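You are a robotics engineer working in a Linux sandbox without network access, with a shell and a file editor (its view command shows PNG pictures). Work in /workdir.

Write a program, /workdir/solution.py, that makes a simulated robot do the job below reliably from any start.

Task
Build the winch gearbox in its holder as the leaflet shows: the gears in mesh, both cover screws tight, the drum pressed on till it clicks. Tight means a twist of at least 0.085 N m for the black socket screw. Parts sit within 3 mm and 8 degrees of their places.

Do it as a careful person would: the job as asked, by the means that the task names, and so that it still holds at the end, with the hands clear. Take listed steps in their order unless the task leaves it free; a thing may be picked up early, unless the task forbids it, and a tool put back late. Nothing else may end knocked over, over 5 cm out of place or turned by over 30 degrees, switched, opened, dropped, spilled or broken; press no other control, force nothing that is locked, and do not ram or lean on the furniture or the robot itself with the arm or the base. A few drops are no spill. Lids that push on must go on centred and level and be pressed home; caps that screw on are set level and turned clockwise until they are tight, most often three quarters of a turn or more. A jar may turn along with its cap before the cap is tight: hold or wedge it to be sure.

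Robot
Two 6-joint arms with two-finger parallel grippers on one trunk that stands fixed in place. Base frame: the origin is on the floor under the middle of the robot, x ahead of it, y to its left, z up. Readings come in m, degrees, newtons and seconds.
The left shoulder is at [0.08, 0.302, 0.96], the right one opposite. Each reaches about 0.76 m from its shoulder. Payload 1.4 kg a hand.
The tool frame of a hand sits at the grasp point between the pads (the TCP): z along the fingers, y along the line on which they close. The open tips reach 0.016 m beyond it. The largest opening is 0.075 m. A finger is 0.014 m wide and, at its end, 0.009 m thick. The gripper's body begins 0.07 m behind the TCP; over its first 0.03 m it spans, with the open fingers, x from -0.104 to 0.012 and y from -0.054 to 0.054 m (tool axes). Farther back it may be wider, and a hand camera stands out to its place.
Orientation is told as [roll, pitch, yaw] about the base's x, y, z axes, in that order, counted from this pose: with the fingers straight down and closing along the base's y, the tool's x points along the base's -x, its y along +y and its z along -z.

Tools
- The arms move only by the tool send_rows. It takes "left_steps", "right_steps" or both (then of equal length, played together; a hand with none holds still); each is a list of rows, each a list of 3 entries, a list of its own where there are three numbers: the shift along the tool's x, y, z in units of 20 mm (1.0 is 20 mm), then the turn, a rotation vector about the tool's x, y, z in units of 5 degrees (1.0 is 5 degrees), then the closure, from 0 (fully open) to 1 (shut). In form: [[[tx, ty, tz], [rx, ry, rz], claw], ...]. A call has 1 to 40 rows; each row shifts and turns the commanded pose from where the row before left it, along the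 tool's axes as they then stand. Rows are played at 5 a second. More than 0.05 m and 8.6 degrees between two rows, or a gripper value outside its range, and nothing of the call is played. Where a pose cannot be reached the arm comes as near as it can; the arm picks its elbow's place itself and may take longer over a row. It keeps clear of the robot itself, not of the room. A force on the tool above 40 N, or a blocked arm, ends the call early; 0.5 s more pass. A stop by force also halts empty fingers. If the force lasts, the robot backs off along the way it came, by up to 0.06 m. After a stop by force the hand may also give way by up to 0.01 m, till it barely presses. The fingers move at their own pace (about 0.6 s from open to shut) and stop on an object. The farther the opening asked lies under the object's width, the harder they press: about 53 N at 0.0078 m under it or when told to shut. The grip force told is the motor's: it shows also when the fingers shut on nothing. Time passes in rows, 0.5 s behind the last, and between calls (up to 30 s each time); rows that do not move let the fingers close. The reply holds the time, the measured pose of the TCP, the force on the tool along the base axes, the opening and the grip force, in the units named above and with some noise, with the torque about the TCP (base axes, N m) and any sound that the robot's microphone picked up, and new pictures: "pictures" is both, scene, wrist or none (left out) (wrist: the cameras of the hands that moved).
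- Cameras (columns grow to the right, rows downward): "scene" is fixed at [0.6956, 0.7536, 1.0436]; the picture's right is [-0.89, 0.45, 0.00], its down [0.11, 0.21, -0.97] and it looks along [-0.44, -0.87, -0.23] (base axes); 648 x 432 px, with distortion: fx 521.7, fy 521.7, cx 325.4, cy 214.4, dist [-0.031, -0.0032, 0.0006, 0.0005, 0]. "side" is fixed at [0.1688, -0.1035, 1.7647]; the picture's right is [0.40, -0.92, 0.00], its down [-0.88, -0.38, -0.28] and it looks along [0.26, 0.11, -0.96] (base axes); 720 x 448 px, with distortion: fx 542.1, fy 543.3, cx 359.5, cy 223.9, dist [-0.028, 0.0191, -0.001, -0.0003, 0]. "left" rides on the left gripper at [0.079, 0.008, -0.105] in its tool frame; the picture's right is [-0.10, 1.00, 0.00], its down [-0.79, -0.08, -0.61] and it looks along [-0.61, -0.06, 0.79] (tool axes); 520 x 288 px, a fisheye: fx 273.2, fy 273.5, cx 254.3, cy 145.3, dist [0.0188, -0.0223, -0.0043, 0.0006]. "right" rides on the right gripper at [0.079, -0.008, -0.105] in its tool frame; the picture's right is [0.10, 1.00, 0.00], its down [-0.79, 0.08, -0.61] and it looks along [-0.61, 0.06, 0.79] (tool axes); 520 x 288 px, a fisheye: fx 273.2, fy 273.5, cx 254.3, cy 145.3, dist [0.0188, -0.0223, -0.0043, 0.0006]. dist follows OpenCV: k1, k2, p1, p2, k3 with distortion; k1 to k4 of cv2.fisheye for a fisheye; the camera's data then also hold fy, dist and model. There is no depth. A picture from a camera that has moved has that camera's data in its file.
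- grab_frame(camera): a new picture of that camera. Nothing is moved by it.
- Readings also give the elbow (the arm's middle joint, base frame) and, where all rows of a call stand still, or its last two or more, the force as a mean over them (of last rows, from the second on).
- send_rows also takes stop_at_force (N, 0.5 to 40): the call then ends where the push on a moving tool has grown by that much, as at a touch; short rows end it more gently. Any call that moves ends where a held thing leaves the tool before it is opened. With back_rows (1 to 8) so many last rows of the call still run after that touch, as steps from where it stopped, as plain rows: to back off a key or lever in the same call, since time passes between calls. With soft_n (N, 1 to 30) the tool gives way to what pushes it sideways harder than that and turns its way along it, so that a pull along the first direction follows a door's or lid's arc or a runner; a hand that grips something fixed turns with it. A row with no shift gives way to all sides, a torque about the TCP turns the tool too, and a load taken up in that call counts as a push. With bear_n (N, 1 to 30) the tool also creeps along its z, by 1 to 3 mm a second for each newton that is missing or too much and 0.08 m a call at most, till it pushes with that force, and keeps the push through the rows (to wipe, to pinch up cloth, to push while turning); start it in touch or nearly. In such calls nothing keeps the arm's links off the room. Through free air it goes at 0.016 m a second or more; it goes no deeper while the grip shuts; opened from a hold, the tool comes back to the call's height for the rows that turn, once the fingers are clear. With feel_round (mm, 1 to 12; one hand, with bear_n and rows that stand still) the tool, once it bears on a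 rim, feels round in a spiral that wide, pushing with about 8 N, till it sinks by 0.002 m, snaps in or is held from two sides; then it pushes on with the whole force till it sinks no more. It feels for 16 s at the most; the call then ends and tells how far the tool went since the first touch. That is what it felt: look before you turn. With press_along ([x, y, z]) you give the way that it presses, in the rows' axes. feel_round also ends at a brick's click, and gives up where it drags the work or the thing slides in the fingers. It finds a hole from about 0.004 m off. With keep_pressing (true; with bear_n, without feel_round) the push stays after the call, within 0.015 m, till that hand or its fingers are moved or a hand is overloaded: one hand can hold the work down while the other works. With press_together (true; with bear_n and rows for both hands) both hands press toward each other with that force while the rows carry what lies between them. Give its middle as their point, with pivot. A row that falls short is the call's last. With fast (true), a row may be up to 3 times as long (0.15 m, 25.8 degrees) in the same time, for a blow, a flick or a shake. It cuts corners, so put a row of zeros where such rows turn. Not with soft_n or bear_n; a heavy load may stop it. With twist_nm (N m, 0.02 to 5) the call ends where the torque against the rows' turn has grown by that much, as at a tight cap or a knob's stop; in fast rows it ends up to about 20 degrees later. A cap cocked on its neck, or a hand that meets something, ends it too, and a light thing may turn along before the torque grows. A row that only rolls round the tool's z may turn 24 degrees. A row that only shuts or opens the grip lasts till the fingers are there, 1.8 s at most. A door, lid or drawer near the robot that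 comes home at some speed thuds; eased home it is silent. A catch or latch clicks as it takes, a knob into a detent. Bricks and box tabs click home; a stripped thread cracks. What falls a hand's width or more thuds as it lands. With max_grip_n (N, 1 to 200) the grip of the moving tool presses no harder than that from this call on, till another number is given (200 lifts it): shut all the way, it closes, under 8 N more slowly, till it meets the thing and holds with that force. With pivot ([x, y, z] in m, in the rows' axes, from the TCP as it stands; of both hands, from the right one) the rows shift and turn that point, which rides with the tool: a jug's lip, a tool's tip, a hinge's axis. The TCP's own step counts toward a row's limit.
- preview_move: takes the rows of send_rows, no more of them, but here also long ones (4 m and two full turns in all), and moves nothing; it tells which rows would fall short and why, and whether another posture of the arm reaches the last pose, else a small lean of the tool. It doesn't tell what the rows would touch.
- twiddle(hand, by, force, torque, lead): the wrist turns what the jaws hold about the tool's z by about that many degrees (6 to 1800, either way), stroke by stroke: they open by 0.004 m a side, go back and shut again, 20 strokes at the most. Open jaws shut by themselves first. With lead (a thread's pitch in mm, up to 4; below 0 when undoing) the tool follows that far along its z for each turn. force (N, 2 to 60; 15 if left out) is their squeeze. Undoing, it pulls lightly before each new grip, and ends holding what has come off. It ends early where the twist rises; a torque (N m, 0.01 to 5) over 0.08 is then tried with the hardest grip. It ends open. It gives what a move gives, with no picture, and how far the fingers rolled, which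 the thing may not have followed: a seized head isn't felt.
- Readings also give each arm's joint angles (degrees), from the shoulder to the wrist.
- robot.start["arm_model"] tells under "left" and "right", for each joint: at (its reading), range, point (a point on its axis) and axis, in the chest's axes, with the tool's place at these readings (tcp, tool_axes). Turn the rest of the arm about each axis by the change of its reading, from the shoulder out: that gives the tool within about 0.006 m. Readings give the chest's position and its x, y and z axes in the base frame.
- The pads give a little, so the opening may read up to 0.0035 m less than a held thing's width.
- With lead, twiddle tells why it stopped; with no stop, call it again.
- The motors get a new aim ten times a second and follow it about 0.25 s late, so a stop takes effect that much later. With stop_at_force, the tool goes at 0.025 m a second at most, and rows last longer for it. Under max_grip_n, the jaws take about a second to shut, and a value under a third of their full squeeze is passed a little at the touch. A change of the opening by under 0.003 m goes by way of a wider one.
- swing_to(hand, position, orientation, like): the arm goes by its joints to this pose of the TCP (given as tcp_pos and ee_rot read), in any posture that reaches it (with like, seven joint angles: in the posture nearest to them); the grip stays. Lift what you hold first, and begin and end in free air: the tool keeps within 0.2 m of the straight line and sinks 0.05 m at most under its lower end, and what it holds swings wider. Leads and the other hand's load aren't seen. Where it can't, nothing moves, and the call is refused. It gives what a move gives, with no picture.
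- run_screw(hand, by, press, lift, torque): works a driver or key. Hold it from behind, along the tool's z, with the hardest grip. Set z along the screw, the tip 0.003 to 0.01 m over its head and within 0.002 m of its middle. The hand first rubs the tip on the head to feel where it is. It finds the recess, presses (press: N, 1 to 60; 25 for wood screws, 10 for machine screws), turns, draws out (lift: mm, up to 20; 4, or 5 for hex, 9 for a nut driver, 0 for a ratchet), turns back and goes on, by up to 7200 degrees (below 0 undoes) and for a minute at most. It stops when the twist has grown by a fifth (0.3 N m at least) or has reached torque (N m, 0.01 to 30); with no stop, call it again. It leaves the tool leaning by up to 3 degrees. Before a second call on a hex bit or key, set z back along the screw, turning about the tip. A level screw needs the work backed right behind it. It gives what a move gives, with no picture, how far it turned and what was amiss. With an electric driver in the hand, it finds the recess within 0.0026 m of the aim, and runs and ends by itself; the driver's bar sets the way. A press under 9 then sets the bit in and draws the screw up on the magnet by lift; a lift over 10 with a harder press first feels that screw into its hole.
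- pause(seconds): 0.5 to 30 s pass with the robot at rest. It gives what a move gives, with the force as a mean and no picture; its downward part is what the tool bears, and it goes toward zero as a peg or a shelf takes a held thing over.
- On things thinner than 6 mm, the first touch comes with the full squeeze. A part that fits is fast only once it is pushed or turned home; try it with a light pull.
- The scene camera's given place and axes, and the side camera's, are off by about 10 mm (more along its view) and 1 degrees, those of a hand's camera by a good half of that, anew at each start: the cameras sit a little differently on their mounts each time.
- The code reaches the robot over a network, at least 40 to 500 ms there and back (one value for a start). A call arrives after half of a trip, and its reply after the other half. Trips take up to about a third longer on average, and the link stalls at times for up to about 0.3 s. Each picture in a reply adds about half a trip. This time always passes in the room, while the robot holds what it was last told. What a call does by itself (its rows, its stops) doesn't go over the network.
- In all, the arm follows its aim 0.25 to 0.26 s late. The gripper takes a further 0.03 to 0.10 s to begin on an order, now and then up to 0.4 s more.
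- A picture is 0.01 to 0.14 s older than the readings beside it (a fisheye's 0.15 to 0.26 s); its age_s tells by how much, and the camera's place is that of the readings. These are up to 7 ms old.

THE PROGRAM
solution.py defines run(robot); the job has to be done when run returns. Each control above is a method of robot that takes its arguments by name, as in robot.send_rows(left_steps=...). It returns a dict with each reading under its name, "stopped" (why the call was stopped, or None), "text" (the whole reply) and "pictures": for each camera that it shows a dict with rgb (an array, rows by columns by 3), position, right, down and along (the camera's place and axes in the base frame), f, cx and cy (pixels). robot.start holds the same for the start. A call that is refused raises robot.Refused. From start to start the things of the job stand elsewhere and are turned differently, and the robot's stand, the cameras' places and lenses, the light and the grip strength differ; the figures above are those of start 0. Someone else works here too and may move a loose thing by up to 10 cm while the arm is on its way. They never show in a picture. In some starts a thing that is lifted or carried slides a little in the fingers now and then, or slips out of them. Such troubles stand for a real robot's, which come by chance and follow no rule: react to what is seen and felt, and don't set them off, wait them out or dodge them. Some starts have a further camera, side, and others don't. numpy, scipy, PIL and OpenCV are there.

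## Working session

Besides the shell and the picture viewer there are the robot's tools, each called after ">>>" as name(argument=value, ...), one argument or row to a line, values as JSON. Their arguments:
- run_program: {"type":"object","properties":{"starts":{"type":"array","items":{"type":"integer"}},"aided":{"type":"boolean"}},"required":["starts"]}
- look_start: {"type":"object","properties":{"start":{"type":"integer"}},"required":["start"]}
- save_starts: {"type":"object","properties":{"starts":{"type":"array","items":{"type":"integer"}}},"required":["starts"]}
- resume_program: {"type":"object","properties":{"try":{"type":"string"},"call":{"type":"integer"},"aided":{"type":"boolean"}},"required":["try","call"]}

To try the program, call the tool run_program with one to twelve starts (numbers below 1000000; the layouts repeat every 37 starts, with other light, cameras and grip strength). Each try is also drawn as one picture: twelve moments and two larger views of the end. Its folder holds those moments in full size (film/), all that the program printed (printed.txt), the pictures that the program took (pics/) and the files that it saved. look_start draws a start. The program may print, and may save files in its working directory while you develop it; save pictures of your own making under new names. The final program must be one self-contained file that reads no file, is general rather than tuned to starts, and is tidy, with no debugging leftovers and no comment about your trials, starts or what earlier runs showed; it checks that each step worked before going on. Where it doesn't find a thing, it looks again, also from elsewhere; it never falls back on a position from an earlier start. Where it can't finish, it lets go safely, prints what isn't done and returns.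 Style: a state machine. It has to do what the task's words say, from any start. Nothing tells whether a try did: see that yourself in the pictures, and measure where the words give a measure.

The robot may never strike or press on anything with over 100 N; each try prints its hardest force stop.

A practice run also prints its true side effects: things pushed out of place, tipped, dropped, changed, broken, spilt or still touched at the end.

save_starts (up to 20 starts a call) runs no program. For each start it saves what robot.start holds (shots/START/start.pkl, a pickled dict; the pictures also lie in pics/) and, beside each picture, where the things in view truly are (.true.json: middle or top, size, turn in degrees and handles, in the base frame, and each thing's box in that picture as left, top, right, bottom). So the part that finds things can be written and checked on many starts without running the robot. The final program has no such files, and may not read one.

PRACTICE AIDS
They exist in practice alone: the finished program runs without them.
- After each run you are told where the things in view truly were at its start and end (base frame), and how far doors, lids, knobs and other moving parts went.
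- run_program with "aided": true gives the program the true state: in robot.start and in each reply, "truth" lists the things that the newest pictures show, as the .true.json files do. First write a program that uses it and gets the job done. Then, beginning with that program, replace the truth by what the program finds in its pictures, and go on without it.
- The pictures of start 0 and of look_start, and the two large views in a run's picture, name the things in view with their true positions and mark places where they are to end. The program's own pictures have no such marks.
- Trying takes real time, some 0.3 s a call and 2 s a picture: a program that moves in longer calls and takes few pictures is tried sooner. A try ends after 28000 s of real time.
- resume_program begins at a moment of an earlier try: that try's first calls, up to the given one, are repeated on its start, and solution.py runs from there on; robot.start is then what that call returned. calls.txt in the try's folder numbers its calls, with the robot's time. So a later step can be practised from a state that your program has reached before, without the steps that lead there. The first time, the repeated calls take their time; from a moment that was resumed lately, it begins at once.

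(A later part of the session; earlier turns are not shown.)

```bash
cd /workdir && ls -la . src dev ex && wc -l src/*.py
```

```text
.:
total 9976
drwxr-xr-x 12 agent agent    4096 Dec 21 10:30 .
drwxr-xr-x 22 root  root     4096 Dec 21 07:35 ..
drwxr-xr-x  2 agent agent    4096 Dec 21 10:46 __pycache__
-rw-r--r--  1 agent agent    1462 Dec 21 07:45 base.py
-rw-r--r--  1 agent agent   28611 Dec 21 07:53 cal1.pkl
-rw-r--r--  1 agent agent   29374 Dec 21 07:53 cal2.pkl
-rw-r--r--  1 agent agent   29374 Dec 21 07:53 cal3.pkl
drwxr-xr-x  2 agent agent    4096 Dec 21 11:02 dev
drwxr-xr-x  2 agent agent    4096 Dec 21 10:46 ex
-rw-r--r--  1 agent agent    1193 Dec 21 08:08 exp.py
-rw-r--r--  1 agent agent    3889 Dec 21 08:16 fing.pkl
-rw-r--r--  1 agent agent    4543 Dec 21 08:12 fing.py
-rw-r--r--  1 agent agent     758 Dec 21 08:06 fr.py
-rw-r--r--  1 agent agent 9896353 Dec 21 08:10 g1.pkl
-rw-r--r--  1 agent agent     457 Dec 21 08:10 g1.py
-rw-r--r--  1 agent agent    1047 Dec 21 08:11 g2.py
-rw-r--r--  1 agent agent    3401 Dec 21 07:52 grid0.py
-rw-r--r--  1 agent agent    2742 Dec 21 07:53 grid1.py
-rw-r--r--  1 agent agent    1216 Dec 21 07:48 k1.py
-rw-r--r--  1 agent agent    2600 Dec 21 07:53 kin0.py
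-rwxr-xr-x  1 agent agent      50 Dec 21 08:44 last.sh
-rw-r--r--  1 agent agent     899 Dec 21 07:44 lay.py
-rw-r--r--  1 agent agent    1576 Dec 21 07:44 lay2.py
-rwxr-xr-x  1 agent agent     146 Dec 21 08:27 mk.sh
-rw-r--r--  1 agent agent     724 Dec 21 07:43 mont.py
drwxr-xr-x  2 agent agent    4096 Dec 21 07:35 pics
drwxr-xr-x 38 agent agent    4096 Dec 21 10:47 runs
drwxr-xr-x 39 agent agent    4096 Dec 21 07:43 shots
-rw-r--r--  1 agent agent   63516 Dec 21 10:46 solution.py
drwxr-xr-x  2 agent agent    4096 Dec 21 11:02 src
drwxr-xr-x  2 agent agent    4096 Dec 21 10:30 src_v0
drwxr-xr-x  3 agent agent    4096 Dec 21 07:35 start0
-rw-r--r--  1 agent agent     688 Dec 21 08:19 t1.py
-rw-r--r--  1 agent agent     289 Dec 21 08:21 t2.py
-rw-r--r--  1 agent agent     466 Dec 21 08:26 t3.py
-rw-r--r--  1 agent agent     918 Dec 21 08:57 t4.py
-rw-r--r--  1 agent agent     362 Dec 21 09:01 t5.py
-rw-r--r--  1 agent agent     872 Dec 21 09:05 t6.py
drwxr-xr-x  2 agent agent    4096 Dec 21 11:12 v
-rw-r--r--  1 agent agent    1735 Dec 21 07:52 vis0.py

dev:
total 28
drwxr-xr-x  2 agent agent 4096 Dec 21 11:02 .
drwxr-xr-x 12 agent agent 4096 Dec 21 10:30 ..
-rw-r--r--  1 agent agent 1099 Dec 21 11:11 det.py
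-rw-r--r--  1 agent agent 3366 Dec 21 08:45 harness.py
-rw-r--r--  1 agent agent 2884 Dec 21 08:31 lib.py
-rw-r--r--  1 agent agent 2579 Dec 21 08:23 meas.py
-rw-r--r--  1 agent agent 2512 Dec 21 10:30 survey.py

ex:
total 100
drwxr-xr-x  2 agent agent 4096 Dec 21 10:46 .
drwxr-xr-x 12 agent agent 4096 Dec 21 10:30 ..
-rw-r--r--  1 agent agent 4608 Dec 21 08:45 common.py
-rw-r--r--  1 agent agent 6151 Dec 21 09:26 common2.py
-rw-r--r--  1 agent agent 3896 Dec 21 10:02 common3.py
-rw-r--r--  1 agent agent 2202 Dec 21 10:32 common4.py
-rw-r--r--  1 agent agent 1283 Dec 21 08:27 e1.py
-rw-r--r--  1 agent agent 2359 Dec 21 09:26 e10.py
-rw-r--r--  1 agent agent 2812 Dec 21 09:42 e11.py
-rw-r--r--  1 agent agent  176 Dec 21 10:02 e12.py
-rw-r--r--  1 agent agent  457 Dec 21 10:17 e13.py
-rw-r--r--  1 agent agent  313 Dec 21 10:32 e14.py
-rw-r--r--  1 agent agent  943 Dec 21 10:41 e15.py
-rw-r--r--  1 agent agent 5192 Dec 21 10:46 e16.py
-rw-r--r--  1 agent agent 1301 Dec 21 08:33 e2.py
-rw-r--r--  1 agent agent  998 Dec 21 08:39 e3.py
-rw-r--r--  1 agent agent  588 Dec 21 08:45 e4.py
-rw-r--r--  1 agent agent  902 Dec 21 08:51 e5.py
-rw-r--r--  1 agent agent 1362 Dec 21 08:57 e6.py
-rw-r--r--  1 agent agent  723 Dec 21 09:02 e7.py
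-rw-r--r--  1 agent agent  350 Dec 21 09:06 e8.py
-rw-r--r--  1 agent agent 1443 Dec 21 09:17 e9.py

src:
total 72
drwxr-xr-x  2 agent agent  4096 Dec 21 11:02 .
drwxr-xr-x 12 agent agent  4096 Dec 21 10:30 ..
-rw-r--r--  1 agent agent  3142 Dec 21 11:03 a_geom.py
-rw-r--r--  1 agent agent 13476 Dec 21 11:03 b_shot.py
-rw-r--r--  1 agent agent  9979 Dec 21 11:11 c_arm.py
-rw-r--r--  1 agent agent  8520 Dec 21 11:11 d_shapes.py
-rw-r--r--  1 agent agent  4013 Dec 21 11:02 e_relief.py
-rw-r--r--  1 agent agent 14181 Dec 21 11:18 f_bench.py
  107 src/a_geom.py
  285 src/b_shot.py
  223 src/c_arm.py
  187 src/d_shapes.py
   83 src/e_relief.py
  291 src/f_bench.py
 1176 total
```

```bash
cd /workdir && cat src/a_geom.py src/b_shot.py
```

```text
"""Builds the winch gearbox in its holder, in the order of the leaflet.

The hand cameras find their own place from the grid of the cutting mat, and
that corrects the arms' readings. Each part is found by its colour, measured
by its edges, carried on a path that is checked against a model of the table
top, put in by sight and touch, and looked at again before the next step.
Lengths are in metres, angles in degrees unless a name says otherwise.
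"""
import functools

import cv2
import numpy as np
from scipy.spatial.transform import Rotation

MM = 0.001
TABLE = 0.740                       # height of the table top
MAT = TABLE + 0.5 * MM              # height of the cutting mat's face
GRID = 0.020                        # pitch of the lines on the mat
UP = np.array([0.0, 0.0, 1.0])
HANDS = ('left', 'right')
SIDE = {'left': 1.0, 'right': -1.0}


class Trouble(Exception):
    """A step did not go as it should; the text says what was seen or felt."""


# --------------------------------------------------------------------------
# Poses
# --------------------------------------------------------------------------

def norm(v):
    return np.sqrt(np.einsum('...i,...i', v, v))


def unit(v):
    return v / (norm(v)[..., None] + 1e-12)


def turn(rotvec):
    return cv2.Rodrigues(np.asarray(rotvec, float))[0]


def rotvec(R):
    return Rotation.from_matrix(R).as_rotvec()


def angle_between(A, B):
    return np.degrees(np.arccos(np.clip((np.trace(A.T @ B) - 1) / 2, -1, 1)))


def wrap(angle, period=360.0):
    return (angle + period / 2) % period - period / 2


def spin(yaw):
    return turn(UP * np.radians(yaw))


def attitude(yaw, tilt, roll=0.0):
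    """Tool axes: the fingers lean by tilt from straight down toward the heading yaw."""
    lean = turn([0, -np.radians(tilt), 0]) @ turn([np.radians(roll), 0, 0])
    return spin(yaw) @ lean @ np.diag([-1.0, 1.0, -1.0])


def at(xy, z):
    return np.array([xy[0], xy[1], z], float)


class Pose:
    """A frame: its origin p, and its axes as the columns of R."""

    def __init__(self, p, R=None):
        self.p = np.array(p, float)
        self.R = np.eye(3) if R is None else np.array(R, float)

    def __matmul__(self, other):
        if isinstance(other, Pose):
            return Pose(self.p + self.R @ other.p, self.R @ other.R)
        return np.asarray(other) @ self.R.T + self.p

    def inv(self):
        return Pose(-self.R.T @ self.p, self.R.T)

    def shifted(self, shift):
        return Pose(self.p + shift, self.R)

    def nudged(self, step):
        """Turned about its origin by step[:3] (radians) and shifted by step[3:]."""
        return Pose(self.p + step[3:], turn(step[:3]) @ self.R)

    def minus(self, other):
        return np.r_[rotvec(self.R @ other.R.T), self.p - other.p]

    def toward(self, other, share):
        return self.nudged(other.minus(self) * share)

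    @property
    def yaw(self):
        """Heading of a tool frame, told by its closing axis."""
        return np.degrees(np.arctan2(-self.R[0, 1], self.R[1, 1]))

    @property
    def tilt(self):
        return np.degrees(np.arctan2(-self.R[2, 0], -self.R[2, 2]))


# --------------------------------------------------------------------------
# Pictures
# --------------------------------------------------------------------------

def sample(image, uv):
    return cv2.remap(image, uv[..., 0].astype(np.float32), uv[..., 1].astype(np.float32),
                     cv2.INTER_CUBIC, borderMode=cv2.BORDER_REPLICATE)


def disc(radius):
    return cv2.getStructuringElement(cv2.MORPH_ELLIPSE, (2 * radius + 1,) * 2)


def grown(mask, radius):
    change = cv2.dilate if radius > 0 else cv2.erode
    return change(mask.astype(np.uint8), disc(abs(radius))) > 0


def camera_pose(picture):
    u, _, v = np.linalg.svd(np.array([picture['right'], picture['down'], picture['along']]).T)
    return Pose(picture['position'], u @ v)


class Shot:
    """A picture of a hand camera, with its fisheye lens and its place."""

    def __init__(self, picture, pose):
        self.rgb = picture['rgb'].astype(np.float32)
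        self.focal = np.array([picture['f'], picture.get('fy', picture['f'])])
        self.centre = np.array([picture['cx'], picture['cy']])
        self.dist = np.array(picture['dist'], float)
        self.pose = pose
        self.tool = None
        self.located = False
        self.hidden = np.zeros(self.rgb.shape[:2], bool)
        self.mat_colour = np.array([62.0, 104.0, 92.0])

    def labels(self):
        mat = mat_mask(self.rgb) & ~self.hidden
        if mat.sum() > 3000:
            self.mat_colour = np.median(self.rgb[mat], 0)
        return colour_labels(self.rgb, self.mat_colour)

    def coloured(self, names, crop=np.s_[:]):
        return np.array([name in names for name in COLOURS])[self.labels[crop]] & ~self.hidden[crop]

    def bend(self, theta):
        k, t = self.dist, theta * theta
        return 1 + t * (k[0] + t * (k[1] + t * (k[2] + t * k[3])))

    def project(self, points):
        local = (np.asarray(points) - self.pose.p) @ self.pose.R
        r = norm(local[..., :2]) + 1e-12
        theta = np.minimum(np.arctan2(r, local[..., 2]), 1.4)
        return local[..., :2] * (theta * self.bend(theta) / r)[..., None] * self.focal + self.centre

    def rays(self, uv):
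        """Directions in the camera's own axes."""
        m = (np.asarray(uv, float) - self.centre) / self.focal
        theta = r = norm(m) + 1e-12
        for _ in range(6):
            theta = r / self.bend(theta)
        return np.concatenate([m * (np.sin(theta) / r)[..., None], np.cos(theta)[..., None]], -1)

    def on_level(self, uv, z):
        d = self.rays(uv) @ self.pose.R.T
        return self.pose.p + d * ((z - self.pose.p[2]) / np.minimum(d[..., 2], -0.02))[..., None]

    def shows(self, uv, margin=3):
        """Which pixels lie in the picture and not behind the gripper."""
        h, w = self.hidden.shape
        u, v = np.rint(uv[..., 0]).astype(int), np.rint(uv[..., 1]).astype(int)
        inside = (u >= margin) & (u < w - margin) & (v >= margin) & (v < h - margin)
        return inside & ~self.hidden[np.clip(v, 0, h - 1), np.clip(u, 0, w - 1)]

    def paint(self, solids):
        """Mask of convex solids, each given by points on it."""
        mask = np.zeros(self.hidden.shape, np.uint8)
        for points in solids:
            hull = cv2.convexHull(np.rint(self.project(points) * 8).astype(np.int32))
            cv2.fillConvexPoly(mask, hull, 1, shift=3)
        return mask > 0

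    def across(self, points, tangents):
        """Pixels of points on edges, and the directions across those edges."""
        uv = self.project(points)
        along = unit(self.project(points + tangents * 1e-4) - uv)
        return uv, np.c_[along[:, 1], -along[:, 0]]

    def edges(self, uv, normals, reach, image=None, sign=0):
        """Offset along each normal to the clearest edge within reach, and its contrast."""
        image = self.rgb if image is None else image
        t = np.arange(-reach - 1, reach + 1.01, 0.5)
        line = uv[:, None] + normals[:, None] * t[None, :, None]
        aside = np.c_[-normals[:, 1], normals[:, 0]][:, None]
        strip = sum(sample(image, line + aside * a) for a in (-0.8, 0, 0.8)) / 3
        step = (strip[:, 2:] - strip[:, :-2]).reshape(len(uv), len(t) - 2, -1)
        size = norm(step) * (step.sum(2) * np.reshape(sign, (-1, 1)) >= 0)
        i = np.argmax(size[:, 1:-1] * np.exp(-(t[2:-2] / reach) ** 2 / 2), 1) + 1
        a, b, c = (size[np.arange(len(i)), i + k] for k in (-1, 0, 1))
        peak = np.clip((a - c) / np.minimum(a - 2 * b + c, -1e-6), -1, 1) / 4
        return t[1:-1][i] + peak, b * (b >= a) * (b >= c)


def mat_mask(rgb):
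    r, g, b = cv2.split(cv2.GaussianBlur(rgb, (0, 0), 1.0) + 2)
    return (g > 1.15 * r) & (g > 0.93 * b) & (g > 30) & (b > 0.55 * g)


# Colours relative to the mat's: log of red over green, log of blue over green, log of the
# brightness; then how much each of these varies.
COLOURS = {
    'mat': (0.03, 0.00, 0.00, 0.08, 0.04, 0.35),
    'table': (0.62, -0.14, 0.40, 0.07, 0.06, 0.35),
    'beech': (0.69, -0.31, 0.25, 0.06, 0.08, 0.45),
    'glass': (0.26, 0.12, 0.12, 0.07, 0.035, 0.20),
    'white': (0.46, 0.07, 0.55, 0.07, 0.05, 0.50),
    'grey': (0.46, 0.17, -0.25, 0.07, 0.06, 0.25),
    'black': (0.30, 0.12, -1.30, 0.25, 0.15, 0.42),
    'bronze': (0.75, -0.70, -0.10, 0.13, 0.28, 0.60),
    'orange': (1.07, -0.60, 0.00, 0.12, 0.25, 0.50),
    'red': (1.45, 0.07, -0.10, 0.20, 0.10, 0.50),
    'blue': (0.05, 0.80, 0.00, 0.14, 0.15, 0.50),
    'purple': (0.69, 0.66, 0.30, 0.10, 0.17, 0.45),
}


def colour_labels(rgb, mat_colour):
    """For each pixel, the number of the likeliest of COLOURS."""
    r, g, b = cv2.split(np.log((cv2.GaussianBlur(rgb, (0, 0), 0.7) + 3) / np.float32(mat_colour + 3)))
    features = (r - g, b - g, (r + g + b) / 3)
    costs = [sum(((f - c[k]) / c[k + 3]) ** 2 + 2 * np.log(c[k + 3]) for k, f in enumerate(features))
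             for c in COLOURS.values()]
    return np.argmin(costs, 0).astype(np.uint8)


def grid_points(shot):
    """Pixels on the mat's lines, and the directions across those lines."""
    on_mat = grown(mat_mask(shot.rgb) & ~shot.hidden, -3)
    on_mat[:3] = on_mat[-3:] = on_mat[:, :3] = on_mat[:, -3:] = False
    light = cv2.GaussianBlur(np.log(shot.rgb @ np.float32([0.4, 0.4, 0.2]) + 8), (0, 0), 1.1)
    gx, gy, xx, yy, xy = (cv2.Sobel(light, cv2.CV_32F, a, b) / (8 if a + b == 1 else 4)
                          for a, b in ((1, 0), (0, 1), (2, 0), (0, 2), (1, 1)))
    half = np.hypot((xx - yy) / 2, xy)
    sharp, flat = (xx + yy) / 2 - half, (xx + yy) / 2 + half
    angle = np.arctan2(-2 * xy, yy - xx) / 2
    t = -(gx * np.cos(angle) + gy * np.sin(angle)) / np.minimum(sharp, -1e-6)
    du, dv = t * np.cos(angle), t * np.sin(angle)
    ridge = on_mat & (sharp < -0.006) & (abs(du) < 0.55) & (abs(dv) < 0.55) & (abs(flat) < -0.6 * sharp)
    weight = np.where(on_mat & (sharp < 0), sharp * sharp, 0)
    c, s = (cv2.GaussianBlur(weight * f(2 * angle), (0, 0), 1.8)[ridge] for f in (np.cos, np.sin))
    v, u = np.nonzero(ridge)
    angle = np.arctan2(s, c) / 2
    return np.c_[u + du[ridge], v + dv[ridge]], np.c_[np.cos(angle), np.sin(angle)]


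def locate_on_grid(shot, sigma):
    """The camera's pose that puts the mat's lines on multiples of GRID, and its covariance.

    sigma is how far off shot.pose may be (three radians, three metres). The fit starts on a
    patch and grows from there. None if the lines do not agree on a pose.
    """
    uv, normals = grid_points(shot)
    prior = shot.pose
    spots = shot.on_level(uv, MAT)
    run = unit(shot.on_level(uv + normals[:, ::-1] * [-1, 1], MAT) - spots)
    keep = (norm(spots - prior.p) < 0.4) & (unit(spots - prior.p)[:, 2] < -0.3) & (abs(run).max(1) > 0.93)
    if keep.sum() < 120:
        return None
    uv, normals, spots, run = uv[keep], normals[keep], spots[keep], run[keep]
    rays, axis = shot.rays(uv), (abs(run[:, 0]) > abs(run[:, 1])).astype(int)
    rows = np.arange(len(uv))
    pixel = abs((shot.on_level(uv + normals, MAT) - spots)[rows, axis]) + 1e-5
    stiffness = np.diag(1 / np.square(sigma))

    seeds = spots[::max(1, len(spots) // 60)]
    patches = norm(spots[None] - seeds[:, None]) < 0.035
    waves = np.array([(patches & (axis == k)) @ np.exp(2j * np.pi * spots[:, k] / GRID) for k in (0, 1)])
    merit = abs(waves).min(0)
    best = None
    for _ in range(5):
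        seed = np.argmax(merit)
        merit[norm(seeds - seeds[seed]) < 0.04] *= 0.3
        pose = prior.shifted(at(-np.angle(waves[:, seed]) * GRID / 2 / np.pi, 0))
        away = norm(spots - seeds[seed])
        for radius in (35, 35, 45, 55, 70, 85, 100, 130, 170, 220, 500, 999, 999, 999, 999):
            d = rays @ pose.R.T
            arm = d * ((MAT - pose.p[2]) / d[:, 2])[:, None]
            miss = wrap((pose.p + arm)[rows, axis], GRID) / pixel
            slope = np.eye(3)[axis] - np.outer(d[rows, axis] / d[:, 2], UP)
            J = np.c_[np.cross(arm, slope), slope] / pixel[:, None]
            scale = 0.7 if radius == 999 else np.maximum(2 * MM / pixel, 0.7)
            weight = (away < radius * MM) / (1 + (miss / scale) ** 2) ** 2
            H = (J.T * weight) @ J + stiffness
            pose = pose.nudged(-np.linalg.solve(H, J.T @ (weight * miss) + stiffness @ pose.minus(prior)))
        share = np.mean(abs(miss) < 0.7)
        if best is None or share > best[0]:
            best = share, pose, np.linalg.inv(H)
        if share > 0.8:
            break
    share, pose, covariance = best
    if share < 0.6:
        return None
    return pose.shifted(at(-np.round((pose.p - prior.p) / GRID) * GRID, 0)), covariance


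# --------------------------------------------------------------------------
# The gripper's shape, in the tool frame
# --------------------------------------------------------------------------

OPENING = 0.075
TIP = 12.5 * MM                     # how far the fingertips reach beyond the TCP
BACK = 7 * MM                       # the fingers' face toward the camera
FINGER_Z = np.array([12.5, 4.5, -3.5, -11.5, -19.5, -33.5, -48.5, -59, -72]) * MM
FINGER_THICK = np.array([2.06, 3.47, 4.92, 6.23, 9.05, 15.0, 21.2, 26, 27]) * MM
FINGER_FRONT = np.array([[7, -0.7, 12.5], [-3.5, -0.66, 12.5], [-13.85, -0.48, 2.5], [-22.5, -0.12, -7.5],
                         [-31.4, 0.54, -17.5], [-40.8, 1.2, -27.5], [-68, 2, -47], [-104, 3, -57],
                         [-104, 3, -72]]) * MM


def finger_outline(width):
    """Points and tangents on the outline of both open fingers, as their camera sees it."""
    def outer(z):
        return np.c_[np.full(len(z), BACK), np.interp(-z, -FINGER_Z, FINGER_THICK), z]

    def front(s):
        return np.array([np.interp(s, range(len(FINGER_FRONT)), c) for c in FINGER_FRONT.T]).T

    z, s = np.linspace(11, -48, 30) * MM, np.linspace(0.2, 5, 25)
    points = np.r_[outer(z), front(s), [[BACK, 0.7 * MM, TIP]] * 3] + [0, width / 2, 0]
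    tangents = unit(np.r_[outer(z - MM) - outer(z + MM), front(s - 0.05) - front(s + 0.05), [[0, 1, 0]] * 3])
    return np.r_[points, points * [1, -1, 1]], np.r_[tangents, -tangents * [1, -1, 1]]


def finger_sections(width):
    """The four corners of each finger at each height of FINGER_Z."""
    front = np.interp(-FINGER_Z, -FINGER_FRONT[1:, 2], FINGER_FRONT[1:, 0])
    one = np.array([[[x, width / 2 + y, z] for x in (BACK, f) for y in (-0.6 * MM, t)]
                    for z, t, f in zip(FINGER_Z, FINGER_THICK, front)])
    return one, one * [1, -1, 1]


def gripper_mask(shot, tool, width):
    solids = [tool @ finger[k:k + 2].reshape(-1, 3)
              for finger in finger_sections(width) for k in range(len(FINGER_Z) - 1)]
    solids += [tool @ np.array([[x, y + dy, z] for x in (0.012, -0.104) for dy in (0, 0.02)
                                for z in (-0.064, -0.09)]) for y in np.arange(-0.07, 0.06, 0.02)]
    return grown(shot.paint(solids), 2)


def camera_on_tool(pictures, nominal, width):
    """Where the camera truly sits on the tool, from the fingers' outline in its pictures."""
    points, tangents = finger_outline(width)
    shots = [Shot(picture, nominal) for picture in pictures]
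    view = shots[0]
    light = np.mean([cv2.GaussianBlur(np.log(s.rgb.max(2) + 10), (0, 0), 2) for s in shots], 0)

    def contrast(shift):
        view.pose = nominal.shifted(shift)
        uv, normals = view.across(points, tangents)
        outside, inside = sample(light, np.stack([uv + 3 * normals, uv - 3 * normals]))
        return np.clip(outside - inside, -0.4, 0.4).sum()

    steps = np.arange(-12, 13) * 2 * MM
    shifts = np.stack(np.meshgrid(steps, steps[4:-4], steps), -1).reshape(-1, 3)
    pose = nominal.shifted(max(shifts[norm(shifts) < 0.028], key=contrast))
    stiffness = np.diag(1 / np.square([0.007] * 3 + [0.008] * 3))
    for reach in (6, 4, 3, 2, 2, 2):
        view.pose = pose
        uv, normals = view.across(points, tangents)
        J = np.zeros((len(uv), 6))
        for k in range(6):
            view.pose = pose.nudged(np.eye(6)[k] * 1e-5)
            J[:, k] = ((view.project(points) - uv) * normals).sum(1) / 1e-5
        H, g = stiffness.copy(), -stiffness @ pose.minus(nominal)
        for shot in shots:
            offset, strength = shot.edges(uv, normals, reach, sign=1)
            weight = np.clip(strength / 20, 0, 1) ** 2 / (1 + (offset * 4 / reach) ** 2) * 8 / len(shots)
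            H += (J.T * weight) @ J
            g += J.T @ (weight * offset)
        pose = pose.nudged(np.linalg.solve(H, g))
    return pose
```

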